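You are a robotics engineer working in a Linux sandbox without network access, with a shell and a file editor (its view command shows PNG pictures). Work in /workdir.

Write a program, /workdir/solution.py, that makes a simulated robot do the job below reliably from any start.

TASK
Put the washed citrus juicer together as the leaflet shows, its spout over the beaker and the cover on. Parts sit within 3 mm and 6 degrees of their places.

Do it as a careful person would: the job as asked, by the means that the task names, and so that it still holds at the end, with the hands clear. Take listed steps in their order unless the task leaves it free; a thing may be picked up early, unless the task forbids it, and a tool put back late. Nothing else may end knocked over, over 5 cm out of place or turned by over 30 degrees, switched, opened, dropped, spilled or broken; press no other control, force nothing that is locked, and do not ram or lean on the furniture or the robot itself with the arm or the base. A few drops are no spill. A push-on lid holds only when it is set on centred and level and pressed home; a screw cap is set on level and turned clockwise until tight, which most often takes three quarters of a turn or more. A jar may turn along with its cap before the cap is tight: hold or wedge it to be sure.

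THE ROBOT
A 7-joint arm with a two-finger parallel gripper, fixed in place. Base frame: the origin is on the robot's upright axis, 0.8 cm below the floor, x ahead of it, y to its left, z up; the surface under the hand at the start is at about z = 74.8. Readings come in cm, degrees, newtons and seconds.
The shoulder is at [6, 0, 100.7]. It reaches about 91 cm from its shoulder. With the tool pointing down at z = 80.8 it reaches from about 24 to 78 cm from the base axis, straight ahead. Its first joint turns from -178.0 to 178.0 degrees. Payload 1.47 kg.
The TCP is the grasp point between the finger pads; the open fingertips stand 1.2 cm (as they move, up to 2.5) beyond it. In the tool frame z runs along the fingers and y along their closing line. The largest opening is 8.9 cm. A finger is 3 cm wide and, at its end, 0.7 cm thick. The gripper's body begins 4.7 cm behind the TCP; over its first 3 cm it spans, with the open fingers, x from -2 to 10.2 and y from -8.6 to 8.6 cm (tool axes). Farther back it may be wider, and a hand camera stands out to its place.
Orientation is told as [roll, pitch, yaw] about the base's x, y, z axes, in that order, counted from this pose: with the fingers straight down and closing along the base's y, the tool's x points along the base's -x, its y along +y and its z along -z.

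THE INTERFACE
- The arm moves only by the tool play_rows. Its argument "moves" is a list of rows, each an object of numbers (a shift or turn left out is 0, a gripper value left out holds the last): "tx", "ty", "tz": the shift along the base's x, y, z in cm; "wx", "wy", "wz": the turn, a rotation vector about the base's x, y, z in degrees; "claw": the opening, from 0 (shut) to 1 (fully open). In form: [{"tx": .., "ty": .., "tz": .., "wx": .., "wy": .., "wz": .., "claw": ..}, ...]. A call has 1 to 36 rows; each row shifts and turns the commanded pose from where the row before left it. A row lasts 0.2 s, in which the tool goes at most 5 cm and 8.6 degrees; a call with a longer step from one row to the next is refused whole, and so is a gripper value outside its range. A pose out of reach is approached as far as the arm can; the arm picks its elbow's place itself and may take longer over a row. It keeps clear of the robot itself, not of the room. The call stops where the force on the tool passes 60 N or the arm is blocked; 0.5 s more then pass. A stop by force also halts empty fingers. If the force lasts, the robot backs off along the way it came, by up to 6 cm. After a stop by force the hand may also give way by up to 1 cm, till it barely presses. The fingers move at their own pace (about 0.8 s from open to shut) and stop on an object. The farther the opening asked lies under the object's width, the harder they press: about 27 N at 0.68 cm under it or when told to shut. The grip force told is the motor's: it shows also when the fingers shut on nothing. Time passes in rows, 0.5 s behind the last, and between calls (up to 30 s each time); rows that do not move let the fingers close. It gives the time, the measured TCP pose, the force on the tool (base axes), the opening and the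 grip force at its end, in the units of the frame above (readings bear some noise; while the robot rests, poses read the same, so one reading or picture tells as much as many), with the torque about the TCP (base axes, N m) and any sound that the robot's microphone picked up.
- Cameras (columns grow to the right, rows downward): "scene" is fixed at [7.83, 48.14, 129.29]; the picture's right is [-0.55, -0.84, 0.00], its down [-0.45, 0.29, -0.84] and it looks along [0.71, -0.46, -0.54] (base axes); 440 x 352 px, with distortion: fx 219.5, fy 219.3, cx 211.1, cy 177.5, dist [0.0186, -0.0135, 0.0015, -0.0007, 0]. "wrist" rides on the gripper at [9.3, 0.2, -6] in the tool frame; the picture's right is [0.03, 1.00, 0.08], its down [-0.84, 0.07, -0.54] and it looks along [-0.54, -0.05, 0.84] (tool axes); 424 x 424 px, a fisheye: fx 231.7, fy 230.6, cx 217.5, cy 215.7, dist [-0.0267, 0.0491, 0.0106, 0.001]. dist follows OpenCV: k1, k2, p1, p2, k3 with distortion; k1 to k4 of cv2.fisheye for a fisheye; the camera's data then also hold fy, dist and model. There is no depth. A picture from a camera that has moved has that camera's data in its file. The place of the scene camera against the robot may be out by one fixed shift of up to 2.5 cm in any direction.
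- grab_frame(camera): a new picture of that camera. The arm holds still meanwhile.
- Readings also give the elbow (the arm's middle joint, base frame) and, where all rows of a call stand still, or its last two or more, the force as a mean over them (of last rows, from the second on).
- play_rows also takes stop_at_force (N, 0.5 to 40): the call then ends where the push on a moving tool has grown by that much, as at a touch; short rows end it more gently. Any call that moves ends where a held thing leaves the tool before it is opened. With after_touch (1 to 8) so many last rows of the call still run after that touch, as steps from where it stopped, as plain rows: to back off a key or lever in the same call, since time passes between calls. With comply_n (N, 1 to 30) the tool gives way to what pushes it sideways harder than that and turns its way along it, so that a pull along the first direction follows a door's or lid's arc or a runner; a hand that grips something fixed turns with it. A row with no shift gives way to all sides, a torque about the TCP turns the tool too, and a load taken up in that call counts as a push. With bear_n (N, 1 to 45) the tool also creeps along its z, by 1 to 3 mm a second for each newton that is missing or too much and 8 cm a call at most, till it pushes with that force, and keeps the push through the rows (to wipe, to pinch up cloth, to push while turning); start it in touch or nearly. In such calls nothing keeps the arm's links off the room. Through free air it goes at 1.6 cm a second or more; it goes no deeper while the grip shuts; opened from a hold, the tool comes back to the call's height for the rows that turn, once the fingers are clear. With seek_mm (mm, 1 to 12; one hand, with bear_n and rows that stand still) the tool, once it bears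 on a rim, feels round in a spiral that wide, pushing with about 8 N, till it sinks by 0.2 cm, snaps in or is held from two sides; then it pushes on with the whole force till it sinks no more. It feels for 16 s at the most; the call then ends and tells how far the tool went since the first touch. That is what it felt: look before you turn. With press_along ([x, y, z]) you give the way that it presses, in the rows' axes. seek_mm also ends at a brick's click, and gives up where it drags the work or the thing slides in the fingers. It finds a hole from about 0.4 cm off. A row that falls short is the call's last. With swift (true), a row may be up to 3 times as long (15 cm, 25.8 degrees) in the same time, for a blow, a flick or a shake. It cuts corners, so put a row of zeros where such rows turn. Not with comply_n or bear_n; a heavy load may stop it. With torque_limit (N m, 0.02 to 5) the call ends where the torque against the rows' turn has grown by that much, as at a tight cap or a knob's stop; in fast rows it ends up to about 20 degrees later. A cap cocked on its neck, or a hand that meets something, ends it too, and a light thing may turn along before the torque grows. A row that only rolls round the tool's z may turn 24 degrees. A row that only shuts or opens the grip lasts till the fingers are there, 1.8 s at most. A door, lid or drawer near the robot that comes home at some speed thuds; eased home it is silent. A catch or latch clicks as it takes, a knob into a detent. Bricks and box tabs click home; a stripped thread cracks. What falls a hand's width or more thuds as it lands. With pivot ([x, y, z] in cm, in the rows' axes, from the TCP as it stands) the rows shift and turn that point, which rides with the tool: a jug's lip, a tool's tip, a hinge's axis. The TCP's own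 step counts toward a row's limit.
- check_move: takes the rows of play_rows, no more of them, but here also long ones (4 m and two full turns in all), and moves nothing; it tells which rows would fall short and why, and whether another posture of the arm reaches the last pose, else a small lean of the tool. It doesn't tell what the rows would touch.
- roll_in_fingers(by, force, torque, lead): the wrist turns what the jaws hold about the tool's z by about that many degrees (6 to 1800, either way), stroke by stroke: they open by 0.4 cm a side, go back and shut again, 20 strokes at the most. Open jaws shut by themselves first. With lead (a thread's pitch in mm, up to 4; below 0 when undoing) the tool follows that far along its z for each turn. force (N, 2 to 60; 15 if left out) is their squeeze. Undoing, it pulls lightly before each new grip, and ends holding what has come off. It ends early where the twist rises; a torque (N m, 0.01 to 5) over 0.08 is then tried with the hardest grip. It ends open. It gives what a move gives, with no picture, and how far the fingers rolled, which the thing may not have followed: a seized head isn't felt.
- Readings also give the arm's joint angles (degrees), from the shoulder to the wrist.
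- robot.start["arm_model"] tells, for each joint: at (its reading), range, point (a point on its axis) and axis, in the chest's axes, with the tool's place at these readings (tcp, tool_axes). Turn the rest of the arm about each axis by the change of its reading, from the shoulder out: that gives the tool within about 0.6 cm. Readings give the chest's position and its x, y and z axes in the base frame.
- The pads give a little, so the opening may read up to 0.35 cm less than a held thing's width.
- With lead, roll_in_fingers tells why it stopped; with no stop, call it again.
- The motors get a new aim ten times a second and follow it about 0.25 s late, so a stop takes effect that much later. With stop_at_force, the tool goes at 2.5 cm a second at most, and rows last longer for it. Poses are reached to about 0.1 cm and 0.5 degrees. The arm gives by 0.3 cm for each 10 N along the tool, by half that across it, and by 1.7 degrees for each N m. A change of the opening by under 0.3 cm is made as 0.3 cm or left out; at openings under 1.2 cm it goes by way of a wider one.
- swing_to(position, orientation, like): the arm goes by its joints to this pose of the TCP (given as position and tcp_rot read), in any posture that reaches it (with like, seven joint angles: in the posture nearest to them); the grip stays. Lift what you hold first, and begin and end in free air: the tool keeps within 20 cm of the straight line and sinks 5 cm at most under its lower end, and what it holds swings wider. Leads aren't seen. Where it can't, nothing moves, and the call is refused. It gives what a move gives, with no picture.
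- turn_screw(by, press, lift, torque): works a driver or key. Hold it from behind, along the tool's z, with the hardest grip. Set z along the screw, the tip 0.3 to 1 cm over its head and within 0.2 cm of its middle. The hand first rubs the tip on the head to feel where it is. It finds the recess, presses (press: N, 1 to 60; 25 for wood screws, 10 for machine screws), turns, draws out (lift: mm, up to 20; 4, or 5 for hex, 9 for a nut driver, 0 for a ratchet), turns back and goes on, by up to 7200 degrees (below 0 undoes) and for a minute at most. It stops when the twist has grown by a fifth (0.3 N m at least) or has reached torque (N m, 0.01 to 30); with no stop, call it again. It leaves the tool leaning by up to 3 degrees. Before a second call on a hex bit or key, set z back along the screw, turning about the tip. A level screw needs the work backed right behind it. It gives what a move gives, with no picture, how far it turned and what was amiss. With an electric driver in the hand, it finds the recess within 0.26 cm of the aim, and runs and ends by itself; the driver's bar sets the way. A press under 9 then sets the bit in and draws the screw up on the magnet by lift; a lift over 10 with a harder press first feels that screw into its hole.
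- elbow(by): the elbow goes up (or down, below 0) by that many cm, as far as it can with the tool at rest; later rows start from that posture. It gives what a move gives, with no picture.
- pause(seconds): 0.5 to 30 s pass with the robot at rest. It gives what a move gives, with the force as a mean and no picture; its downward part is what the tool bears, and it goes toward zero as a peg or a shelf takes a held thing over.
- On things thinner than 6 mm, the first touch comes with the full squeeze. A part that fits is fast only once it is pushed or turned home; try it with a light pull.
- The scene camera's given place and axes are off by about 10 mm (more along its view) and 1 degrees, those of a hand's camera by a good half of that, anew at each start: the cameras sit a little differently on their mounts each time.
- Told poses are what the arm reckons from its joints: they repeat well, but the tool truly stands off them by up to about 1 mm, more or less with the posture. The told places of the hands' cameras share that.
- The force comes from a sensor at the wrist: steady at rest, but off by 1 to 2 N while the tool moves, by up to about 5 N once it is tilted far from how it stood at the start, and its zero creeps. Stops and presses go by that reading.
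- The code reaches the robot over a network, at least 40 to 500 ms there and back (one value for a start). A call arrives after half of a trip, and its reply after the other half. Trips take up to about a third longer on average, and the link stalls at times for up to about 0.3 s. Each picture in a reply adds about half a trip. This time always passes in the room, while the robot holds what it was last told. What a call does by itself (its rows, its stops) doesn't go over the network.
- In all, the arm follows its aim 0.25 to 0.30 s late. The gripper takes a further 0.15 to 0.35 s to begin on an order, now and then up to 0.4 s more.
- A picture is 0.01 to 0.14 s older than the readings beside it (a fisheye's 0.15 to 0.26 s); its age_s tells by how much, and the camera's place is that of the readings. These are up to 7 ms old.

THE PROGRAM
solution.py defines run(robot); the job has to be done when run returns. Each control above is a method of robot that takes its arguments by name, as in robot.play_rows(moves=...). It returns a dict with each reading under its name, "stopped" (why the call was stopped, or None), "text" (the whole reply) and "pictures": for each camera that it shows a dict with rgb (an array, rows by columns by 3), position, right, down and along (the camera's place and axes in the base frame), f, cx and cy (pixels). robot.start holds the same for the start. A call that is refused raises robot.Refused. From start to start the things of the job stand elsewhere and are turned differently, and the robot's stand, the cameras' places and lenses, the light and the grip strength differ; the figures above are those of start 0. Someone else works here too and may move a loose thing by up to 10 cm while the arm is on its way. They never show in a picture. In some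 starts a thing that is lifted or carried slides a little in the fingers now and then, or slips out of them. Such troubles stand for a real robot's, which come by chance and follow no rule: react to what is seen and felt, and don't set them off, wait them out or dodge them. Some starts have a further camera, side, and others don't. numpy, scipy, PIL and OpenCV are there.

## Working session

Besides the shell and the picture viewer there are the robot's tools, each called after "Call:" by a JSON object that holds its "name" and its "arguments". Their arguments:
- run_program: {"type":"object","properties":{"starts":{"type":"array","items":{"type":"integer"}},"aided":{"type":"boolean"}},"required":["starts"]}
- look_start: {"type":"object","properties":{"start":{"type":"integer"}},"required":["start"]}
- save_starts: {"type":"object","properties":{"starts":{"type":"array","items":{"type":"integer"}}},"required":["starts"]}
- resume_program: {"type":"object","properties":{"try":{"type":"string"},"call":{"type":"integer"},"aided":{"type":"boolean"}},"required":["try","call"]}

Start 0 reads:
time: 0.0
position: [43.74, 10.17, 111.28]
tcp_rot: [0.0, 0.0, 0.0]
contact_force: [0.0, 0.0, 0.0]
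torque: [0.0, 0.0, 0.0]
grip_width: 8.88
gripper_force: 0.0
joint angles: [88.6, -33.8, -52.2, 108.3, -26.2, 93.6, -140.1]
elbow: [9.8, -13.7, 126.8]
chest position: [0.01, 0.01, 100.71]
chest axes: [[1.0, 0.0001, 0.0], [-0.0001, 1.0, 0.0], [0.0, 0.0, 1.0]]
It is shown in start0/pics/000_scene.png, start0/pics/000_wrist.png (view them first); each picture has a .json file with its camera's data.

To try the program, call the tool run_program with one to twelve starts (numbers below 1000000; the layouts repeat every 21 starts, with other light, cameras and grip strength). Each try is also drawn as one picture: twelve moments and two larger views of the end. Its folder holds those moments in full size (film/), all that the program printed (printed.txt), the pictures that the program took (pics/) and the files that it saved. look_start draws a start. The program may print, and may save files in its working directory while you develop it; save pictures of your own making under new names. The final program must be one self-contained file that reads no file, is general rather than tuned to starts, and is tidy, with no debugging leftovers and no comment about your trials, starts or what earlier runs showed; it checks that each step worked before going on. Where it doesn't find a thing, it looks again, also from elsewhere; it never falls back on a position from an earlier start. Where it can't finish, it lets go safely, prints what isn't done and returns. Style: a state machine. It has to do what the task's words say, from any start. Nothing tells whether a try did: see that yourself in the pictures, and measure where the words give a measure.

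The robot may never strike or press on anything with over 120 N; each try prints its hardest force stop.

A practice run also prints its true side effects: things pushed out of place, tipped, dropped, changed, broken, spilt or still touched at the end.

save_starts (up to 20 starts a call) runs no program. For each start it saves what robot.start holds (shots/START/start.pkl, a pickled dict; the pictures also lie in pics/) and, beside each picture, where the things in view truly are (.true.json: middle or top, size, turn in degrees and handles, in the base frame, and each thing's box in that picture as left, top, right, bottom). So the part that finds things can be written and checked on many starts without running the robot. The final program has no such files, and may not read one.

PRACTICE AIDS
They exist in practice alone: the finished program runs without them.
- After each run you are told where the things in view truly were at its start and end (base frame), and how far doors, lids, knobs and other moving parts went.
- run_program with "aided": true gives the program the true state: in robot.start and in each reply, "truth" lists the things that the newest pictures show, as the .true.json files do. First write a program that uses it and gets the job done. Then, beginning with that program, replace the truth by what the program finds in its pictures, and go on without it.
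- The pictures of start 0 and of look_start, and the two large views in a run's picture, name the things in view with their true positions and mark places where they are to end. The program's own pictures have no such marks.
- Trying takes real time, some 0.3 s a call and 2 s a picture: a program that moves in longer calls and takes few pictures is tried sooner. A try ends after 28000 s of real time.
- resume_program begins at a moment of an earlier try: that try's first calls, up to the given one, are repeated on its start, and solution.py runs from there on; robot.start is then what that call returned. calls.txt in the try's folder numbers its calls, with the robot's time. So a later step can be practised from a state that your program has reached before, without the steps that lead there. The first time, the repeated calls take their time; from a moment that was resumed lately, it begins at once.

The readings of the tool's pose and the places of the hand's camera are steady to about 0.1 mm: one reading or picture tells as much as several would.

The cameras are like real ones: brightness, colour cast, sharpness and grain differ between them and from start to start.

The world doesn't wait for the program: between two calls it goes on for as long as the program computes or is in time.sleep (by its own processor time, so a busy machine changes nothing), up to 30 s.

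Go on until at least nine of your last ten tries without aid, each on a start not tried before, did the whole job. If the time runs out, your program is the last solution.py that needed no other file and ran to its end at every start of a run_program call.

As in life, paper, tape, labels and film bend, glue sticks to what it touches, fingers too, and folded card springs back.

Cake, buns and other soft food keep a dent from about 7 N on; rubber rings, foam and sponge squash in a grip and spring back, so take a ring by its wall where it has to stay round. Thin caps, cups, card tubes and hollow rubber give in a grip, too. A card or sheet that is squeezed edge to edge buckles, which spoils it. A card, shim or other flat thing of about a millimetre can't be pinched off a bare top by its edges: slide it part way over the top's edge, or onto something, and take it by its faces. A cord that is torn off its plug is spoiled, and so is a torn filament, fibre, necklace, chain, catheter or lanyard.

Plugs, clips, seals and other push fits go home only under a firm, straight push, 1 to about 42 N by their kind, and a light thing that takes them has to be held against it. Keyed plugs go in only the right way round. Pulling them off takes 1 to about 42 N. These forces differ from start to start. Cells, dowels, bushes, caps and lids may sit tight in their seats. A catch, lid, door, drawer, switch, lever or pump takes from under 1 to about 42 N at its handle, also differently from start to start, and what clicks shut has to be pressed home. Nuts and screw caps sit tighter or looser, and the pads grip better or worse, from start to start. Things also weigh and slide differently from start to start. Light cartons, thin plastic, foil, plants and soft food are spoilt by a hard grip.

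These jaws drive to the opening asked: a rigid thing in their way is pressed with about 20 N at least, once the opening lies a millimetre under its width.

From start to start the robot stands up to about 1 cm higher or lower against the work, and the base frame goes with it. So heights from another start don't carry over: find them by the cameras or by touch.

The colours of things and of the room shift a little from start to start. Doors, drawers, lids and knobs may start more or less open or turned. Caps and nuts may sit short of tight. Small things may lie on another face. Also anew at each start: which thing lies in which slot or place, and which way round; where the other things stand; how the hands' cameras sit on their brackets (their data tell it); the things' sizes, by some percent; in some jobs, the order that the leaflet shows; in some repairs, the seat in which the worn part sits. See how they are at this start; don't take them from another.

```bash
cd /workdir; ls -laR . | head -50; cat start0/pics/*.json
```

```text
.:
total 16
drwxr-xr-x  4 agent agent 4096 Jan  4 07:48 .
drwxr-xr-x 22 root  root  4096 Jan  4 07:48 ..
drwxr-xr-x  2 agent agent 4096 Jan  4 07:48 pics
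drwxr-xr-x  3 agent agent 4096 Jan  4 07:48 start0

./pics:
total 8
drwxr-xr-x 2 agent agent 4096 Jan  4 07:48 .
drwxr-xr-x 4 agent agent 4096 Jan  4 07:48 ..

./start0:
total 12
drwxr-xr-x 3 agent agent 4096 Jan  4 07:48 .
drwxr-xr-x 4 agent agent 4096 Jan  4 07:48 ..
drwxr-xr-x 2 agent agent 4096 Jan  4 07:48 pics

./start0/pics:
total 520
drwxr-xr-x 2 agent agent   4096 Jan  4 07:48 .
drwxr-xr-x 3 agent agent   4096 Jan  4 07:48 ..
-rw-r--r-- 1 agent agent    274 Jan  1  1970 000_scene.json
-rw-r--r-- 1 agent agent 231159 Jan  1  1970 000_scene.png
-rw-r--r-- 1 agent agent    272 Jan  1  1970 000_wrist.json
-rw-r--r-- 1 agent agent 282346 Jan  1  1970 000_wrist.png
{"position": [7.83, 48.14, 129.29], "right": [-0.5496, -0.8354, 0.0], "down": [-0.4477, 0.2945, -0.8443], "along": [0.7054, -0.464, -0.5358], "f": 219.5, "cx": 211.1, "cy": 177.5, "fy": 219.3, "dist": [0.0186, -0.0135, 0.0015, -0.0007, 0], "model": "radial", "age_s": 0.136}{"position": [34.37, 10.34, 117.28], "right": [-0.0347, 0.9959, -0.0836], "down": [0.8388, 0.0744, 0.5392], "along": [0.5432, -0.0514, -0.838], "f": 231.7, "cx": 217.5, "cy": 215.7, "fy": 230.6, "dist": [-0.0267, 0.0491, 0.0106, 0.001], "model": "fisheye", "age_s": 0.226}
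```

View /workdir/start0/pics/000_scene.png

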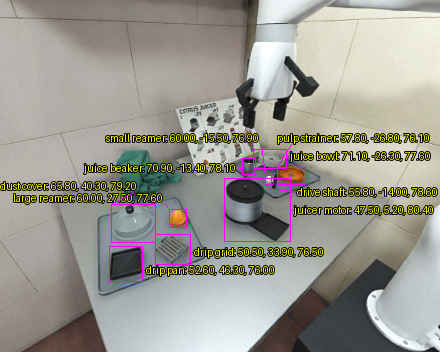

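View /workdir/start0/pics/000_wrist.png

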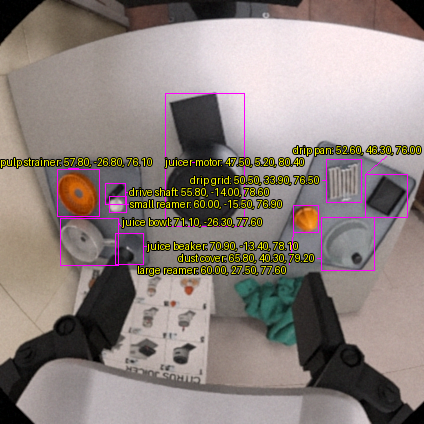

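Call:
{"name": "save_starts", "arguments": {"starts": [0,1,2,3,4,5,6,7,8,9,10,11,12,13,14,15,16,17,18,19]}}

```text
shots/0: start.pkl, pics/000_scene.true.json, pics/000_wrist.true.json
shots/1: start.pkl, pics/000_scene.true.json, pics/000_wrist.true.json
shots/2: start.pkl, pics/000_scene.true.json, pics/000_wrist.true.json
shots/3: start.pkl, pics/000_scene.true.json, pics/000_wrist.true.json
shots/4: start.pkl, pics/000_scene.true.json, pics/000_wrist.true.json
shots/5: start.pkl, pics/000_scene.true.json, pics/000_wrist.true.json
shots/6: start.pkl, pics/000_scene.true.json, pics/000_wrist.true.json
shots/7: start.pkl, pics/000_scene.true.json, pics/000_wrist.true.json
shots/8: start.pkl, pics/000_scene.true.json, pics/000_wrist.true.json
shots/9: start.pkl, pics/000_scene.true.json, pics/000_wrist.true.json
shots/10: start.pkl, pics/000_scene.true.json, pics/000_wrist.true.json
shots/11: start.pkl, pics/000_scene.true.json, pics/000_wrist.true.json
shots/12: start.pkl, pics/000_scene.true.json, pics/000_wrist.true.json
shots/13: start.pkl, pics/000_scene.true.json, pics/000_wrist.true.json
shots/14: start.pkl, pics/000_scene.true.json, pics/000_wrist.true.json
shots/15: start.pkl, pics/000_scene.true.json, pics/000_wrist.true.json
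shots/16: start.pkl, pics/000_scene.true.json, pics/000_wrist.true.json
shots/17: start.pkl, pics/000_scene.true.json, pics/000_wrist.true.json
shots/18: start.pkl, pics/000_scene.true.json, pics/000_wrist.true.json
shots/19: start.pkl, pics/000_scene.true.json, pics/000_wrist.true.json
```

Call:
{"name": "look_start", "arguments": {"start": 1}}

```text
time: 0.0
position: [42.93, 24.96, 104.33]
tcp_rot: [0.0, 0.0, 0.0]
contact_force: [0.0, 0.0, 0.0]
torque: [0.0, 0.0, 0.0]
grip_width: 8.89
gripper_force: 0.0
joint angles: [33.8, -6.5, 0.3, 111.6, 0.0, 74.9, -145.9]
elbow: [7.6, 1.11, 130.41]
chest position: [0.0, -0.01, 100.7]
chest axes: [[1.0, -0.0002, 0.0], [0.0002, 1.0, 0.0], [0.0, 0.0, 1.0]]
pictures: runs/002_start1/pics/000_scene.png, runs/002_start1/pics/000_wrist.png
```

```bash
cd /workdir; ls -R shots/0 runs; cat shots/0/pics/000_scene.true.json; echo; cat shots/0/pics/000_wrist.true.json; nproc; free -g; python3 -c "
import pickle
d=pickle.load(open('shots/0/start.pkl','rb'))
for k,v in d.items():
    if k!='pictures': print(k,v)
for k,v in d['pictures'].items(): print(k,{a:(b if a!='rgb' else b.shape) for a,b in v.items()})
"; pip list 2>/dev/null
```

```text
runs:
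002_start1

runs/002_start1:
pics

runs/002_start1/pics:
000_scene.json
000_scene.png
000_wrist.json
000_wrist.png

shots/0:
pics
start.pkl

shots/0/pics:
000_scene.json
000_scene.png
000_scene.true.json
000_wrist.json
000_wrist.png
000_wrist.true.json
{"time_s": 0.0, "things": [{"name": "juicer motor", "centre": [47.5, 5.2, 80.4], "size": [13.6, 22.2, 11.2], "yaw": -77.0, "tilt": 0, "foot_top_z": [74.8, 86.0], "box": [224, 178, 290, 241]}, {"name": "drip pan", "centre": [52.6, 46.3, 76.0], "size": [7.7, 7.7, 1.7], "yaw": -17.0, "tilt": 0, "foot_top_z": [75.2, 76.9], "box": [109, 246, 142, 281]}, {"name": "drip grid", "centre": [50.5, 33.9, 76.5], "size": [7.0, 7.0, 2.6], "yaw": -163.0, "tilt": 0, "foot_top_z": [75.2, 77.8], "box": [155, 234, 190, 264]}, {"name": "juice beaker", "centre": [70.9, -13.4, 78.1], "size": [5.3, 5.3, 5.9], "yaw": -11.0, "tilt": 0, "foot_top_z": [75.2, 81.0], "box": [242, 158, 255, 174]}, {"name": "drive shaft", "centre": [55.8, -14.0, 78.6], "size": [1.7, 1.7, 6.8], "yaw": 106.0, "tilt": 0, "foot_top_z": [75.2, 82.0], "box": [271, 173, 277, 189]}, {"name": "juice bowl", "centre": [71.1, -26.3, 77.6], "size": [12.3, 16.2, 4.9], "yaw": 171.0, "tilt": 0, "foot_top_z": [75.2, 80.1], "box": [253, 149, 286, 168]}, {"name": "pulp strainer", "centre": [57.8, -26.8, 76.1], "size": [11.4, 11.4, 1.8], "yaw": 172.0, "tilt": 0, "foot_top_z": [75.2, 77.0], "box": [277, 167, 305, 184]}, {"name": "small reamer", "centre": [60.0, -15.5, 76.9], "size": [3.6, 3.6, 3.4], "yaw": 142.0, "tilt": 0, "foot_top_z": [75.2, 78.6], "box": [265, 175, 273, 184]}, {"name": "large reamer", "centre": [60.0, 27.5, 77.6], "size": [5.5, 5.5, 4.9], "yaw": 30.0, "tilt": 0, "foot_top_z": [75.2, 80.1], "box": [169, 209, 186, 227]}, {"name": "dust cover", "centre": [65.8, 40.3, 79.2],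 "size": [13.5, 13.5, 8.0], "yaw": -61.0, "tilt": 0, "foot_top_z": [75.2, 83.2], "box": [111, 204, 155, 242]}]}
{"time_s": 0.0, "things": [{"name": "juicer motor", "centre": [47.5, 5.2, 80.4], "size": [13.6, 22.2, 11.2], "yaw": -77.0, "tilt": 0, "foot_top_z": [74.8, 86.0], "box": [165, 93, 244, 226]}, {"name": "drip pan", "centre": [52.6, 46.3, 76.0], "size": [7.7, 7.7, 1.7], "yaw": -17.0, "tilt": 0, "foot_top_z": [75.2, 76.9], "box": [365, 174, 407, 217]}, {"name": "drip grid", "centre": [50.5, 33.9, 76.5], "size": [7.0, 7.0, 2.6], "yaw": -163.0, "tilt": 0, "foot_top_z": [75.2, 77.8], "box": [326, 159, 361, 202]}, {"name": "juice beaker", "centre": [70.9, -13.4, 78.1], "size": [5.3, 5.3, 5.9], "yaw": -11.0, "tilt": 0, "foot_top_z": [75.2, 81.0], "box": [115, 233, 143, 264]}, {"name": "drive shaft", "centre": [55.8, -14.0, 78.6], "size": [1.7, 1.7, 6.8], "yaw": 106.0, "tilt": 0, "foot_top_z": [75.2, 82.0], "box": [105, 183, 125, 204]}, {"name": "juice bowl", "centre": [71.1, -26.3, 77.6], "size": [12.3, 16.2, 4.9], "yaw": 171.0, "tilt": 0, "foot_top_z": [75.2, 80.1], "box": [60, 218, 118, 265]}, {"name": "pulp strainer", "centre": [57.8, -26.8, 76.1], "size": [11.4, 11.4, 1.8], "yaw": 172.0, "tilt": 0, "foot_top_z": [75.2, 77.0], "box": [57, 169, 99, 216]}, {"name": "small reamer", "centre": [60.0, -15.5, 76.9], "size": [3.6, 3.6, 3.4], "yaw": 142.0, "tilt": 0, "foot_top_z": [75.2, 78.6], "box": [109, 196, 126, 212]}, {"name": "large reamer", "centre": [60.0, 27.5, 77.6], "size": [5.5, 5.5, 4.9], "yaw": 30.0, "tilt": 0, "foot_top_z": [75.2, 80.1], "box": [293, 205, 318, 232]}, {"name": "dust cover", "centre": [65.8, 40.3, 79.2], "size": [13.5, 13.5, 8.0], "yaw": -61.0, "tilt": 0, "foot_top_z": [75.2, 83.2], "box": [321, 217, 374, 270]}]}2
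               total        used        free      shared  buff/cache   available
Mem:               3           0           3           0           0           3
Swap:              0           0           0
stopped None
text time: 0.0
position: [43.74, 10.17, 111.28]
tcp_rot: [0.0, 0.0, 0.0]
contact_force: [0.0, 0.0, 0.0]
torque: [0.0, 0.0, 0.0]
grip_width: 8.88
gripper_force: 0.0
joint angles: [88.6, -33.8, -52.2, 108.3, -26.2, 93.6, -140.1]
elbow: [9.8, -13.7, 126.8]
chest position: [0.01, 0.01, 100.71]
chest axes: [[1.0, 0.0001, 0.0], [-0.0001, 1.0, 0.0], [0.0, 0.0, 1.0]]
time 0.0
position [43.74, 10.17, 111.28]
tcp_rot [0.0, 0.0, 0.0]
contact_force [0.0, 0.0, 0.0]
torque [0.0, 0.0, 0.0]
grip_width 8.88
gripper_force 0.0
joint angles [88.6, -33.8, -52.2, 108.3, -26.2, 93.6, -140.1]
elbow [9.8, -13.7, 126.8]
chest position [0.01, 0.01, 100.71]
chest axes [[1.0, 0.0001, 0.0], [-0.0001, 1.0, 0.0], [0.0, 0.0, 1.0]]
arm_model {'at': [88.64, -33.83, -52.21, 108.28, -26.17, 93.62, -140.09], 'range': [[-175.0, 175.0], [-116.0, 118.0], [-175.0, 175.0], [-3.0, 181.0], [-175.0, 175.0], [-95.0, 178.0], [-175.0, 175.0]], 'point': [[6.0, 0.0, 0.0], [6.0, 0.0, 0.0], [5.61, -16.31, 24.34], [9.82, -13.74, 26.13], [37.9, 5.28, 35.25], [37.9, 5.28, 35.25], [43.74, 10.16, 25.55]], 'axis': [[0.0, 0.0, 1.0], [-0.9997, 0.0237, 0.0], [-0.0132, -0.5566, 0.8307], [-0.5971, 0.6707, 0.44], [0.7657, 0.64, 0.0635], [-0.6413, 0.7673, -0.0001], [0.0004, 0.0001, -1.0]], 'slides': [False, False, False, False, False, False, False], 'tcp': [43.74, 10.16, 10.57], 'tool_axes': [[-1.0, 0.0003, -0.0004], [0.0003, 1.0, 0.0001], [0.0004, 0.0001, -1.0]]}
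scene {'position': array([  7.83,  48.14, 129.29]), 'right': array([-0.5496, -0.8354,  0.    ]), 'down': array([-0.4477,  0.2945, -0.8443]), 'along': array([ 0.7054, -0.464 , -0.5358]), 'f': 219.5, 'cx': 211.1, 'cy': 177.5, 'fy': 219.3, 'dist': array([ 0.0186, -0.0135,  0.0015, -0.0007,  0.    ]), 'model': 'radial', 'age_s': 0.136, 'rgb': (352, 440, 3)}
wrist {'position': array([ 34.37,  10.34, 117.28]), 'right': array([-0.0347,  0.9959, -0.0836]), 'down': array([0.8388, 0.0744, 0.5392]), 'along': array([ 0.5432, -0.0514, -0.838 ]), 'f': 231.7, 'cx': 217.5, 'cy': 215.7, 'fy': 230.6, 'dist': array([-0.0267,  0.0491,  0.0106,  0.001 ]), 'model': 'fisheye', 'age_s': 0.226, 'rgb': (424, 424, 3)}
```

View /workdir/runs/002_start1/pics/000_scene.png

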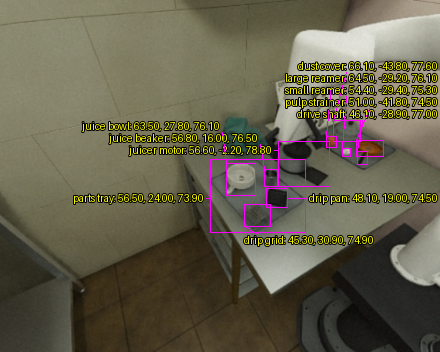

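View /workdir/runs/002_start1/pics/000_wrist.png

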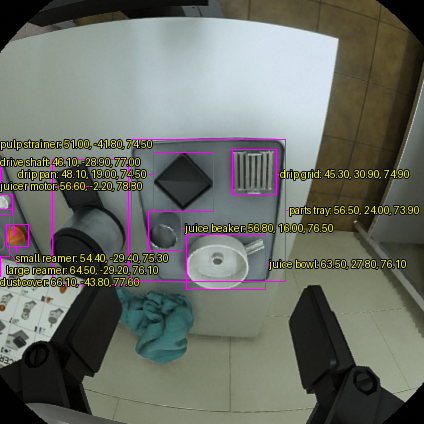

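```bash
cd /workdir; python3 -c "
import sys,numpy,scipy,cv2,PIL; print(sys.version,numpy.__version__,scipy.__version__,cv2.__version__,PIL.__version__)"; which gcc cc g++ clang; python3 -c "import matplotlib"; python3 -c "import numba"; python3 -c "import torch"; python3 -c "import sklearn"
mkdir -p v tools
cat > tools/survey.py <<'E'
import json,pickle,numpy as np,cv2
for s in range(20):
    d=pickle.load(open(f'shots/{s}/start.pkl','rb'))
    T={}
    for c in d['pictures']:
        for t in json.load(open(f'shots/{s}/pics/000_{c}.true.json'))['things']:
            T[t['name']+(str(t['centre'][1]>0) if 'tray' in t['name'] else '')]=t
    print('START',s,d['position'],list(d['pictures']),d['pictures']['scene']['position'],d['pictures']['wrist']['f'],d['pictures']['wrist']['rgb'].shape,d['pictures']['scene']['rgb'].shape)
    for n,t in T.items(): print('   ',n,t['centre'],t['size'],t['yaw'],t['tilt'],t['foot_top_z'],{k:v for k,v in t.items() if k not in('name','centre','size','yaw','tilt','foot_top_z','box')} or '')
E
python3 tools/survey.py
```

```text
3.13.15 (main, Aug  5 2026, 12:25:43) [GCC 15.3.0] 2.3.5 1.16.1 4.12.0 12.3.0
START 0 [43.74, 10.17, 111.28] ['scene', 'wrist'] [  7.83  48.14 129.29] 231.7 (424, 424, 3) (352, 440, 3)
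    juicer motor [47.5, 5.2, 80.4] [13.6, 22.2, 11.2] -77.0 0 [74.8, 86.0] 
    drip pan [52.6, 46.3, 76.0] [7.7, 7.7, 1.7] -17.0 0 [75.2, 76.9] 
    drip grid [50.5, 33.9, 76.5] [7.0, 7.0, 2.6] -163.0 0 [75.2, 77.8] 
    juice beaker [70.9, -13.4, 78.1] [5.3, 5.3, 5.9] -11.0 0 [75.2, 81.0] 
    drive shaft [55.8, -14.0, 78.6] [1.7, 1.7, 6.8] 106.0 0 [75.2, 82.0] 
    juice bowl [71.1, -26.3, 77.6] [12.3, 16.2, 4.9] 171.0 0 [75.2, 80.1] 
    pulp strainer [57.8, -26.8, 76.1] [11.4, 11.4, 1.8] 172.0 0 [75.2, 77.0] 
    small reamer [60.0, -15.5, 76.9] [3.6, 3.6, 3.4] 142.0 0 [75.2, 78.6] 
    large reamer [60.0, 27.5, 77.6] [5.5, 5.5, 4.9] 30.0 0 [75.2, 80.1] 
    dust cover [65.8, 40.3, 79.2] [13.5, 13.5, 8.0] -61.0 0 [75.2, 83.2] 
START 1 [42.93, 24.96, 104.33] ['scene', 'wrist'] [  7.5   63.6  143.07] 216.0 (424, 424, 3) (352, 440, 3)
    juicer motor [56.6, -2.2, 78.8] [13.6, 22.2, 11.2] -76.0 0 [73.2, 84.4] 
    drip pan [48.1, 19.0, 74.5] [7.7, 7.7, 1.7] -46.0 0 [73.6, 75.3] 
    drip grid [45.3, 30.9, 74.9] [7.0, 7.0, 2.6] -174.0 0 [73.6, 76.3] 
    juice beaker [56.8, 16.0, 76.5] [5.3, 5.3, 5.9] -93.0 0 [73.6, 79.5] 
    drive shaft [46.1, -28.9, 77.0] [1.7, 1.7, 6.8] 133.0 0 [73.6, 80.4] 
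    juice bowl [63.5, 27.8, 76.1] [12.3, 16.2, 4.9] -156.0 0 [73.6, 78.5] 
    pulp strainer [51.0, -41.8, 74.5] [11.4, 11.4, 1.8] -97.0 0 [73.6, 75.4] 
    small reamer [54.4, -29.4, 75.3] [3.6, 3.6, 3.4] -124.0 0 [73.6, 77.0] 
    large reamer [64.5, -29.2, 76.1] [5.5, 5.5, 4.9] 130.0 0 [73.6, 78.5] 
    dust cover [66.1, -43.8, 77.6] [13.5, 13.5, 8.0] -91.0 0 [73.6, 81.6] 
    parts trayTrue [56.5, 24.0, 73.9] [26.5, 32.5, 1.4] -85.0 0 [73.2, 74.6] 
START 2 [26.34, -27.5, 107.23] ['scene', 'wrist'] [ 39.97  47.12 128.49] 226.9 (424, 424, 3) (352, 440, 3)
    juicer motor [63.1, -7.8, 80.4] [14.2, 23.2, 11.7] 76.0 0 [74.5, 86.2] 
    drip pan [57.9, 28.0, 75.8] [8.1, 8.1, 1.8] 118.0 0 [74.9, 76.7] 
    drip grid [56.4, 14.6, 76.3] [7.3, 7.3, 2.8] 32.0 0 [74.9, 77.7] 
    juice beaker [63.2, -31.6, 78.0] [5.5, 5.5, 6.1] 125.0 0 [74.9, 81.0] 
    drive shaft [50.6, -30.7, 78.4] [1.8, 1.8, 7.1] -61.0 0 [74.9, 82.0] 
    juice bowl [65.4, -44.7, 77.5] [12.9, 16.9, 5.1] 60.0 0 [74.9, 80.0] 
    pulp strainer [50.2, -46.3, 75.8] [11.9, 11.9, 1.9] -172.0 0 [74.9, 76.8] 
    small reamer [55.4, -32.7, 76.7] [3.7, 3.7, 3.5] 127.0 0 [74.9, 78.4] 
    large reamer [65.3, 14.9, 77.5] [5.7, 5.7, 5.1] -58.0 0 [74.9, 80.0] 
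    dust cover [71.8, 24.5, 79.1] [14.1, 14.1, 8.4] -137.0 0 [74.9, 83.3] 
START 3 [45.82, -4.84, 107.48] ['scene', 'wrist'] [ 41.11  47.35 128.95] 222.7 (424, 424, 3) (352, 440, 3)
    juicer motor [43.7, -1.6, 80.9] [14.3, 23.4, 11.8] -59.0 0 [75.0, 86.8] 
    drip pan [50.7, 21.1, 76.3] [8.1, 8.1, 1.8] 131.0 0 [75.4, 77.2] 
    drip grid [52.5, 32.0, 76.8] [7.3, 7.3, 2.8] -91.0 0 [75.4, 78.1] 
    juice beaker [67.4, -26.4, 78.5] [5.6, 5.6, 6.2] -90.0 0 [75.4, 81.5] 
    drive shaft [54.4, -23.7, 78.9] [1.8, 1.8, 7.1] -34.0 0 [75.4, 82.5] 
    juice bowl [66.7, 29.3, 77.9] [13.0, 17.0, 5.2] -167.0 0 [75.4, 80.5] 
    pulp strainer [56.5, -37.9, 76.3] [12.0, 12.0, 1.9] -135.0 0 [75.4, 77.3] 
    small reamer [59.8, -26.0, 77.2] [3.8, 3.8, 3.6] 46.0 0 [75.4, 78.9] 
    large reamer [62.2, 17.2, 77.9] [5.8, 5.8, 5.2] 11.0 0 [75.4, 80.5] 
    dust cover [70.8, -37.5, 79.6] [14.2, 14.2, 8.4] 95.0 0 [75.4, 83.8] 
START 4 [24.03, -27.65, 112.13] ['scene', 'wrist'] [ 39.91  62.02 143.66] 209.7 (424, 424, 3) (352, 440, 3)
    juicer motor [55.0, 5.8, 79.2] [13.5, 22.1, 11.1] -143.0 0 [73.7, 84.8] 
    drip pan [51.9, 29.5, 74.9] [7.7, 7.7, 1.7] 39.0 0 [74.1, 75.8] 
    drip grid [50.7, 39.8, 75.4] [6.9, 6.9, 2.6] -51.0 0 [74.1, 76.7] 
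    juice beaker [62.1, 24.0, 77.0] [5.2, 5.2, 5.8] 16.0 0 [74.1, 79.9] 
    drive shaft [51.1, -20.2, 77.5] [1.7, 1.7, 6.7] -136.0 0 [74.1, 80.8] 
    juice bowl [69.0, -32.8, 76.5] [12.3, 16.1, 4.9] -102.0 0 [74.1, 79.0] 
    pulp strainer [54.3, -38.5, 75.0] [11.3, 11.3, 1.8] -31.0 0 [74.1, 75.9] 
    small reamer [59.2, -21.4, 75.8] [3.6, 3.6, 3.4] 150.0 0 [74.1, 77.5] 
    large reamer [69.4, -22.5, 76.5] [5.4, 5.4, 4.9] -15.0 0 [74.1, 79.0] 
    dust cover [65.0, 38.8, 78.1] [13.4, 13.4, 8.0] 111.0 0 [74.1, 82.1] 
START 5 [45.62, -21.42, 110.08] ['scene', 'wrist'] [ 23.12  47.62 143.05] 233.0 (424, 424, 3) (352, 440, 3)
    juicer motor [52.7, 5.7, 79.0] [13.5, 22.1, 11.1] 174.0 0 [73.5, 84.6] 
    drip pan [54.7, 43.1, 74.7] [7.7, 7.7, 1.7] -21.0 0 [73.8, 75.5] 
    drip grid [54.7, 30.5, 75.1] [6.9, 6.9, 2.6] 166.0 0 [73.8, 76.5] 
    juice beaker [62.8, 28.9, 76.7] [5.2, 5.2, 5.8] 128.0 0 [73.8, 79.7] 
    drive shaft [51.8, -13.6, 77.2] [1.7, 1.7, 6.7] -85.0 0 [73.8, 80.6] 
    juice bowl [72.4, -26.8, 76.3] [12.3, 16.1, 4.9] 32.0 0 [73.8, 78.7] 
    pulp strainer [55.4, -30.4, 74.7] [11.3, 11.3, 1.8] -176.0 0 [73.8, 75.6] 
    small reamer [58.8, -16.8, 75.5] [3.6, 3.6, 3.4] -27.0 0 [73.8, 77.2] 
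    large reamer [69.6, -15.3, 76.3] [5.4, 5.4, 4.9] 168.0 0 [73.8, 78.7] 
    dust cover [67.9, 41.8, 77.8] [13.4, 13.4, 8.0] 159.0 0 [73.8, 81.8] 
    parts trayFalse [64.5, -23.2, 74.1] [27.4, 32.1, 1.3] -89.0 0 [73.5, 74.8] 
START 6 [42.92, 27.86, 108.39] ['scene', 'wrist'] [  8.07  47.97 129.45] 219.2 (424, 424, 3) (352, 440, 3)
    juicer motor [54.9, 1.4, 80.0] [13.9, 22.8, 11.5] 45.0 0 [74.3, 85.8] 
    drip pan [58.6, 26.6, 75.6] [7.9, 7.9, 1.7] -117.0 0 [74.7, 76.5] 
    drip grid [60.3, 38.1, 76.1] [7.2, 7.2, 2.7] 64.0 0 [74.7, 77.4] 
    juice beaker [67.7, 24.4, 77.7] [5.4, 5.4, 6.0] -37.0 0 [74.7, 80.7] 
    drive shaft [52.1, -21.9, 78.2] [1.7, 1.7, 7.0] 27.0 0 [74.7, 81.7] 
    juice bowl [74.2, 36.4, 77.2] [12.7, 16.6, 5.0] 108.0 0 [74.7, 79.7] 
    pulp strainer [53.5, -33.8, 75.6] [11.7, 11.7, 1.8] -64.0 0 [74.7, 76.6] 
    small reamer [60.1, -19.2, 76.5] [3.7, 3.7, 3.5] -166.0 0 [74.7, 78.2] 
    large reamer [66.0, -20.1, 77.2] [5.6, 5.6, 5.0] 95.0 0 [74.7, 79.7] 
    dust cover [67.8, -34.0, 78.8] [13.8, 13.8, 8.2] -31.0 0 [74.7, 82.9] 
    parts trayTrue [68.5, 31.3, 75.0] [25.6, 28.7, 1.5] -103.0 0 [74.3, 75.8] 
START 7 [27.34, -24.84, 107.39] ['scene', 'wrist'] [ 40.22  47.11 144.53] 228.3 (424, 424, 3) (352, 440, 3)
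    juicer motor [49.0, -15.9, 80.2] [13.4, 22.0, 11.1] 29.0 0 [74.7, 85.8] 
    drip pan [54.1, 17.5, 75.9] [7.7, 7.7, 1.7] 175.0 0 [75.1, 76.8] 
    drip grid [52.9, 7.0, 76.4] [6.9, 6.9, 2.6] 67.0 0 [75.1, 77.7] 
    juice beaker [59.7, -44.6, 78.0] [5.2, 5.2, 5.8] -142.0 0 [75.1, 80.9] 
    drive shaft [46.0, -42.5, 78.4] [1.7, 1.7, 6.7] -160.0 0 [75.1, 81.8] 
    juice bowl [66.5, 17.2, 77.5] [12.2, 16.0, 4.9] -11.0 0 [75.1, 79.9] 
    pulp strainer [49.0, -56.5, 76.0] [11.3, 11.3, 1.8] -37.0 0 [75.1, 76.8] 
    small reamer [52.4, -43.4, 76.8] [3.5, 3.5, 3.4] 57.0 0 [75.1, 78.4] 
    large reamer [61.8, 5.2, 77.5] [5.4, 5.4, 4.9] 52.0 0 [75.1, 79.9] 
    dust cover [64.2, -56.3, 79.0] [13.3, 13.3, 7.9] 108.0 0 [75.1, 83.0] 
START 8 [24.67, 43.58, 108.7] ['scene', 'wrist'] [ 40.26  63.72 143.39] 221.6 (424, 424, 3) (352, 440, 3)
    juicer motor [56.4, 46.4, 80.3] [14.3, 23.4, 11.8] 126.0 0 [74.4, 86.2] 
    drip pan [37.3, 52.8, 75.7] [8.1, 8.1, 1.8] 22.0 0 [74.8, 76.6] 
    drip grid [30.8, 60.4, 76.2] [7.3, 7.3, 2.8] 31.0 0 [74.8, 77.6] 
    juice beaker [46.4, 55.5, 77.9] [5.5, 5.5, 6.2] -67.0 0 [74.8, 81.0] 
    drive shaft [61.0, 16.7, 78.4] [1.8, 1.8, 7.1] -56.0 0 [74.8, 81.9] 
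    juice bowl [40.3, 68.9, 77.4] [13.0, 17.0, 5.1] -94.0 0 [74.8, 80.0] 
    pulp strainer [75.6, 9.5, 75.8] [12.0, 12.0, 1.9] 135.0 0 [74.8, 76.7] 
    small reamer [66.5, 20.7, 76.6] [3.8, 3.8, 3.6] 7.0 0 [74.8, 78.4] 
    large reamer [69.2, 26.3, 77.4] [5.7, 5.7, 5.1] -51.0 0 [74.8, 80.0] 
    dust cover [82.0, 22.9, 79.0] [14.2, 14.2, 8.4] -131.0 0 [74.8, 83.2] 
    parts trayTrue [38.9, 62.8, 75.1] [28.5, 28.7, 1.3] -46.0 0 [74.4, 75.8] 
START 9 [32.11, -26.54, 108.12] ['scene', 'wrist'] [  8.05  63.96 144.25] 217.1 (424, 424, 3) (352, 440, 3)
    juicer motor [62.4, 2.7, 79.8] [14.3, 23.4, 11.8] 121.0 0 [73.9, 85.7] 
    drip pan [58.7, 38.8, 75.1] [8.1, 8.1, 1.8] -108.0 0 [74.2, 76.0] 
    drip grid [58.3, 28.0, 75.6] [7.3, 7.3, 2.8] -130.0 0 [74.2, 77.0] 
    juice beaker [68.4, 25.5, 77.3] [5.6, 5.6, 6.2] -136.0 0 [74.2, 80.4] 
    drive shaft [52.5, -14.6, 77.8] [1.8, 1.8, 7.1] 11.0 0 [74.2, 81.4] 
    juice bowl [75.7, 34.0, 76.8] [13.0, 17.0, 5.2] -120.0 0 [74.2, 79.4] 
    pulp strainer [53.4, -29.1, 75.2] [12.0, 12.0, 1.9] -69.0 0 [74.2, 76.1] 
    small reamer [58.4, -14.9, 76.0] [3.8, 3.8, 3.6] -155.0 0 [74.2, 77.8] 
    large reamer [65.9, -20.4, 76.8] [5.8, 5.8, 5.2] -8.0 0 [74.2, 79.4] 
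    dust cover [69.0, -33.4, 78.5] [14.2, 14.2, 8.4] 37.0 0 [74.2, 82.7] 
    parts trayFalse [61.3, -26.6, 74.5] [27.7, 33.1, 1.4] -99.0 0 [73.9, 75.2] 
START 10 [42.83, 4.09, 111.1] ['scene', 'wrist'] [ 22.74  62.12 128.44] 229.6 (424, 424, 3) (352, 440, 3)
    juicer motor [66.0, 2.9, 80.1] [13.7, 22.4, 11.3] 11.0 0 [74.4, 85.7] 
    drip pan [57.6, 37.5, 75.7] [7.8, 7.8, 1.7] -14.0 0 [74.8, 76.6] 
    drip grid [57.6, 24.2, 76.2] [7.0, 7.0, 2.7] 83.0 0 [74.8, 77.5] 
    juice beaker [66.5, 24.5, 77.8] [5.3, 5.3, 5.9] 35.0 0 [74.8, 80.7] 
    drive shaft [52.1, -18.8, 78.3] [1.7, 1.7, 6.8] 66.0 0 [74.8, 81.7] 
    juice bowl [72.4, 36.8, 77.3] [12.4, 16.3, 4.9] -144.0 0 [74.8, 79.8] 
    pulp strainer [57.7, -31.3, 75.8] [11.5, 11.5, 1.8] 59.0 0 [74.8, 76.7] 
    small reamer [61.3, -21.9, 76.6] [3.6, 3.6, 3.4] 67.0 0 [74.8, 78.3] 
    large reamer [71.5, -18.1, 77.3] [5.5, 5.5, 4.9] -160.0 0 [74.8, 79.8] 
    dust cover [73.0, -30.1, 78.9] [13.6, 13.6, 8.1] -83.0 0 [74.8, 82.9] 
START 11 [45.22, -9.68, 101.78] ['scene', 'wrist'] [ 39.64  62.26 142.85] 221.6 (424, 424, 3) (352, 440, 3)
    juicer motor [55.0, -4.1, 78.7] [13.5, 22.2, 11.2] -53.0 0 [73.1, 84.3] 
    drip pan [51.1, 30.8, 74.4] [7.7, 7.7, 1.7] -177.0 0 [73.5, 75.2] 
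    drip grid [52.6, 15.2, 74.8] [6.9, 6.9, 2.6] 26.0 0 [73.5, 76.1] 
    juice beaker [71.2, -27.3, 76.4] [5.3, 5.3, 5.8] -132.0 0 [73.5, 79.4] 
    drive shaft [57.0, -24.5, 76.9] [1.7, 1.7, 6.8] -38.0 0 [73.5, 80.3] 
    juice bowl [66.6, 27.2, 76.0] [12.3, 16.1, 4.9] -160.0 0 [73.5, 78.4] 
    pulp strainer [58.2, -40.1, 74.4] [11.4, 11.4, 1.8] -171.0 0 [73.5, 75.3] 
    small reamer [60.8, -26.3, 75.2] [3.6, 3.6, 3.4] -113.0 0 [73.5, 76.9] 
    large reamer [61.6, 16.9, 76.0] [5.4, 5.4, 4.9] -7.0 0 [73.5, 78.4] 
    dust cover [73.9, -41.5, 77.5] [13.4, 13.4, 8.0] -76.0 0 [73.5, 81.5] 
    parts trayFalse [66.4, -35.0, 73.8] [27.5, 28.6, 1.4] -88.0 0 [73.1, 74.5] 
START 12 [40.52, 34.79, 102.81] ['scene', 'wrist'] [  7.12  63.31 127.65] 231.1 (424, 424, 3) (352, 440, 3)
    juicer motor [51.8, 44.4, 79.6] [13.8, 22.6, 11.4] -19.0 0 [73.9, 85.3] 
    drip pan [32.6, 51.8, 75.2] [7.8, 7.8, 1.7] 43.0 0 [74.3, 76.0] 
    drip grid [22.6, 57.9, 75.7] [7.1, 7.1, 2.7] 8.0 0 [74.3, 77.0] 
    juice beaker [68.3, 32.9, 77.3] [5.4, 5.4, 5.9] 23.0 0 [74.3, 80.3] 
    drive shaft [61.3, 21.8, 77.8] [1.7, 1.7, 6.9] 159.0 0 [74.3, 81.2] 
    juice bowl [33.2, 66.1, 76.8] [12.5, 16.4, 5.0] 52.0 0 [74.3, 79.3] 
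    pulp strainer [73.3, 13.7, 75.2] [11.6, 11.6, 1.8] -24.0 0 [74.3, 76.1] 
    small reamer [65.8, 26.3, 76.0] [3.6, 3.6, 3.4] -49.0 0 [74.3, 77.8] 
    large reamer [40.5, 56.6, 76.8] [5.5, 5.5, 5.0] -86.0 0 [74.3, 79.3] 
    dust cover [78.9, 27.1, 78.4] [13.7, 13.7, 8.1] -7.0 0 [74.3, 82.4] 
    parts trayTrue [32.9, 61.2, 74.6] [24.7, 29.1, 1.4] -34.0 0 [73.9, 75.3] 
START 13 [38.91, 4.12, 107.9] ['scene', 'wrist'] [ 23.94  62.92 143.35] 228.6 (424, 424, 3) (352, 440, 3)
    juicer motor [56.2, -8.3, 79.4] [14.8, 24.2, 12.2] 78.0 0 [73.3, 85.5] 
    drip pan [58.5, 14.9, 74.6] [8.4, 8.4, 1.8] -9.0 0 [73.7, 75.5] 
    drip grid [52.8, 28.0, 75.1] [7.6, 7.6, 2.9] -148.0 0 [73.7, 76.6] 
    juice beaker [67.8, 14.5, 76.9] [5.7, 5.7, 6.4] -147.0 0 [73.7, 80.1] 
    drive shaft [57.9, -31.3, 77.4] [1.8, 1.8, 7.4] -136.0 0 [73.7, 81.1] 
    juice bowl [66.6, 29.8, 76.4] [13.4, 17.6, 5.3] 19.0 0 [73.7, 79.1] 
    pulp strainer [60.1, -41.7, 74.7] [12.4, 12.4, 1.9] -31.0 0 [73.7, 75.7] 
    small reamer [63.6, -26.5, 75.5] [3.9, 3.9, 3.7] -141.0 0 [73.7, 77.4] 
    large reamer [72.5, -27.5, 76.4] [5.9, 5.9, 5.3] -164.0 0 [73.7, 79.0] 
    dust cover [74.4, -42.3, 78.1] [14.7, 14.7, 8.7] -8.0 0 [73.7, 82.4] 
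START 14 [37.57, 21.4, 111.64] ['scene', 'wrist'] [  7.94  63.45 128.76] 228.5 (424, 424, 3) (352, 440, 3)
    juicer motor [63.9, 0.8, 80.1] [14.3, 23.4, 11.8] 128.0 0 [74.2, 86.0] 
    drip pan [56.5, 26.7, 75.5] [8.1, 8.1, 1.8] 177.0 0 [74.6, 76.4] 
    drip grid [52.7, 38.2, 76.0] [7.3, 7.3, 2.8] 153.0 0 [74.6, 77.4] 
    juice beaker [65.2, 23.9, 77.7] [5.6, 5.6, 6.2] -68.0 0 [74.6, 80.8] 
    drive shaft [57.1, -25.5, 78.2] [1.8, 1.8, 7.1] -94.0 0 [74.6, 81.7] 
    juice bowl [68.9, 36.7, 77.2] [13.0, 17.0, 5.2] -167.0 0 [74.6, 79.8] 
    pulp strainer [62.6, -39.3, 75.5] [12.0, 12.0, 1.9] -170.0 0 [74.6, 76.5] 
    small reamer [63.3, -26.6, 76.4] [3.8, 3.8, 3.6] -4.0 0 [74.6, 78.2] 
    large reamer [73.1, -24.2, 77.2] [5.8, 5.8, 5.2] -8.0 0 [74.6, 79.8] 
    dust cover [76.8, -38.0, 78.8] [14.2, 14.2, 8.4] -8.0 0 [74.6, 83.0] 
START 15 [37.32, 11.82, 109.22] ['scene', 'wrist'] [  7.28  49.66 142.42] 212.0 (424, 424, 3) (352, 440, 3)
    juicer motor [39.6, 36.8, 78.6] [13.5, 22.2, 11.2] -73.0 0 [73.0, 84.2] 
    drip pan [24.4, 64.5, 74.3] [7.7, 7.7, 1.7] -139.0 0 [73.4, 75.1] 
    drip grid [30.9, 54.3, 74.8] [7.0, 7.0, 2.6] 140.0 0 [73.4, 76.1] 
    juice beaker [39.3, 57.8, 76.4] [5.3, 5.3, 5.8] 113.0 0 [73.4, 79.3] 
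    drive shaft [56.2, 18.9, 76.8] [1.7, 1.7, 6.8] -68.0 0 [73.4, 80.2] 
    juice bowl [37.1, 72.6, 75.9] [12.3, 16.1, 4.9] -4.0 0 [73.4, 78.3] 
    pulp strainer [65.9, 9.7, 74.3] [11.4, 11.4, 1.8] 136.0 0 [73.4, 75.2] 
    small reamer [65.9, 23.1, 75.1] [3.6, 3.6, 3.4] 70.0 0 [73.4, 76.8] 
    large reamer [70.8, 28.1, 75.9] [5.5, 5.5, 4.9] 177.0 0 [73.4, 78.3] 
    dust cover [80.4, 21.5, 77.4] [13.4, 13.4, 8.0] -40.0 0 [73.4, 81.4] 
START 16 [39.09, 0.96, 112.59] ['scene', 'wrist'] [ 40.73  47.81 142.93] 207.3 (424, 424, 3) (352, 440, 3)
    juicer motor [67.0, 6.2, 79.4] [14.5, 23.7, 11.9] 19.0 0 [73.4, 85.4] 
    drip pan [50.8, 39.1, 74.7] [8.2, 8.2, 1.8] 13.0 0 [73.8, 75.6] 
    drip grid [54.4, 27.4, 75.2] [7.4, 7.4, 2.8] -143.0 0 [73.8, 76.6] 
    juice beaker [63.9, 26.6, 76.9] [5.6, 5.6, 6.2] 89.0 0 [73.8, 80.0] 
    drive shaft [50.8, -15.9, 77.4] [1.8, 1.8, 7.2] 125.0 0 [73.8, 81.0] 
    juice bowl [64.4, 42.1, 76.4] [13.1, 17.2, 5.2] 83.0 0 [73.8, 79.0] 
    pulp strainer [54.6, -29.1, 74.8] [12.1, 12.1, 1.9] 24.0 0 [73.8, 75.7] 
    small reamer [55.1, -17.6, 75.6] [3.8, 3.8, 3.6] 60.0 0 [73.8, 77.4] 
    large reamer [66.7, -15.0, 76.4] [5.8, 5.8, 5.2] -16.0 0 [73.8, 79.0] 
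    dust cover [69.5, -29.1, 78.1] [14.4, 14.4, 8.5] 104.0 0 [73.8, 82.3] 
START 17 [28.97, -27.44, 111.2] ['scene', 'wrist'] [  7.98  48.4  128.01] 226.4 (424, 424, 3) (352, 440, 3)
    juicer motor [63.6, -4.3, 79.2] [14.0, 22.9, 11.5] -12.0 0 [73.4, 85.0] 
    drip pan [48.5, 30.1, 74.7] [7.9, 7.9, 1.7] -4.0 0 [73.8, 75.6] 
    drip grid [46.2, 19.9, 75.2] [7.2, 7.2, 2.7] 83.0 0 [73.8, 76.5] 
    juice beaker [55.0, 18.0, 76.8] [5.4, 5.4, 6.0] 94.0 0 [73.8, 79.9] 
    drive shaft [53.6, -26.5, 77.3] [1.7, 1.7, 7.0] 35.0 0 [73.8, 80.8] 
    juice bowl [72.3, -38.2, 76.4] [12.7, 16.6, 5.0] -173.0 0 [73.8, 78.9] 
    pulp strainer [55.6, -43.5, 74.8] [11.7, 11.7, 1.8] 143.0 0 [73.8, 75.7] 
    small reamer [59.3, -26.2, 75.6] [3.7, 3.7, 3.5] -87.0 0 [73.8, 77.3] 
    large reamer [69.5, -25.9, 76.4] [5.6, 5.6, 5.0] 143.0 0 [73.8, 78.9] 
    dust cover [62.8, 29.2, 78.0] [13.9, 13.9, 8.2] 65.0 0 [73.8, 82.1] 
START 18 [31.05, -39.92, 102.81] ['scene', 'wrist'] [ 41.75  62.65 144.41] 218.2 (424, 424, 3) (352, 440, 3)
    juicer motor [54.8, -2.9, 80.0] [13.4, 22.0, 11.1] 180.0 0 [74.5, 85.6] 
    drip pan [56.0, 32.5, 75.8] [7.6, 7.6, 1.7] 143.0 0 [74.9, 76.6] 
    drip grid [51.5, 19.6, 76.2] [6.9, 6.9, 2.6] 86.0 0 [74.9, 77.5] 
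    juice beaker [62.6, 14.3, 77.8] [5.2, 5.2, 5.8] -93.0 0 [74.9, 80.7] 
    drive shaft [49.8, -26.3, 78.3] [1.7, 1.7, 6.7] 18.0 0 [74.9, 81.6] 
    juice bowl [67.1, 28.2, 77.3] [12.2, 16.0, 4.8] 142.0 0 [74.9, 79.8] 
    pulp strainer [50.7, -40.7, 75.8] [11.3, 11.3, 1.8] 163.0 0 [74.9, 76.7] 
    small reamer [55.4, -26.8, 76.6] [3.5, 3.5, 3.4] 80.0 0 [74.9, 78.3] 
    large reamer [63.9, -28.1, 77.3] [5.4, 5.4, 4.8] 63.0 0 [74.9, 79.8] 
    dust cover [65.4, -39.1, 78.9] [13.3, 13.3, 7.9] -71.0 0 [74.9, 82.8] 
    parts trayFalse [59.5, -35.0, 75.2] [27.8, 29.8, 1.5] -94.0 0 [74.5, 76.0] 
START 19 [37.72, -26.82, 110.11] ['scene', 'wrist'] [ 41.55  47.43 128.03] 210.4 (424, 424, 3) (352, 440, 3)
    juicer motor [54.3, -5.1, 79.8] [14.3, 23.4, 11.8] -48.0 0 [73.9, 85.7] 
    drip pan [56.6, 21.7, 75.2] [8.1, 8.1, 1.8] 125.0 0 [74.3, 76.1] 
    drip grid [58.1, 33.7, 75.7] [7.3, 7.3, 2.8] -172.0 0 [74.3, 77.1] 
    juice beaker [63.5, 16.4, 77.4] [5.6, 5.6, 6.2] -67.0 0 [74.3, 80.5] 
    drive shaft [46.2, -28.4, 77.9] [1.8, 1.8, 7.2] 74.0 0 [74.3, 81.4] 
    juice bowl [69.3, -38.8, 76.9] [13.0, 17.1, 5.2] 173.0 0 [74.3, 79.5] 
    pulp strainer [51.5, -39.6, 75.2] [12.0, 12.0, 1.9] -172.0 0 [74.3, 76.2] 
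    small reamer [53.6, -26.8, 76.1] [3.8, 3.8, 3.6] 25.0 0 [74.3, 77.9] 
    large reamer [62.1, -26.9, 76.9] [5.8, 5.8, 5.2] 135.0 0 [74.3, 79.5] 
    dust cover [74.3, 26.7, 78.5] [14.2, 14.2, 8.4] -116.0 0 [74.3, 82.7] 
    parts trayFalse [59.7, -35.6, 74.6] [25.0, 31.3, 1.4] -85.0 0 [73.9, 75.3] which: no gcc in (/usr/local/sbin:/usr/local/bin:/usr/sbin:/usr/bin:/sbin:/bin)
which: no cc in (/usr/local/sbin:/usr/local/bin:/usr/sbin:/usr/bin:/sbin:/bin)
which: no g++ in (/usr/local/sbin:/usr/local/bin:/usr/sbin:/usr/bin:/sbin:/bin)
which: no clang in (/usr/local/sbin:/usr/local/bin:/usr/sbin:/usr/bin:/sbin:/bin)
Traceback (most recent call last):
  File "<string>", line 1, in <module>
    import matplotlib
ModuleNotFoundError: No module named 'matplotlib'
Traceback (most recent call last):
  File "<string>", line 1, in <module>
    import numba
ModuleNotFoundError: No module named 'numba'
Traceback (most recent call last):
  File "<string>", line 1, in <module>
    import torch
ModuleNotFoundError: No module named 'torch'
Traceback (most recent call last):
  File "<string>", line 1, in <module>
    import sklearn
ModuleNotFoundError: No module named 'sklearn'
```

```bash
cd /workdir; cat > tools/mont.py <<'E'
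import pickle,numpy as np,cv2,sys
cam=sys.argv[1]; ss=[int(a) for a in sys.argv[3:]]
ims=[]
for s in ss:
    d=pickle.load(open(f'shots/{s}/start.pkl','rb'))
    im=d['pictures'][cam]['rgb'][:,:,::-1].copy()
    im=cv2.resize(im,None,fx=1.5,fy=1.5,interpolation=cv2.INTER_CUBIC)
    cv2.putText(im,str(s),(5,25),0,0.8,(0,255,255),2)
    ims.append(im)
while len(ims)%3: ims.append(ims[0]*0)
cv2.imwrite(sys.argv[2],np.vstack([np.hstack(ims[i:i+3]) for i in range(0,len(ims),3)]))
E
python3 tools/mont.py wrist v/a.png 0 3 5 10 13 16;python3 tools/mont.py scene v/b.png 0 3 8 10 12 15
```

```text
(no output)
```

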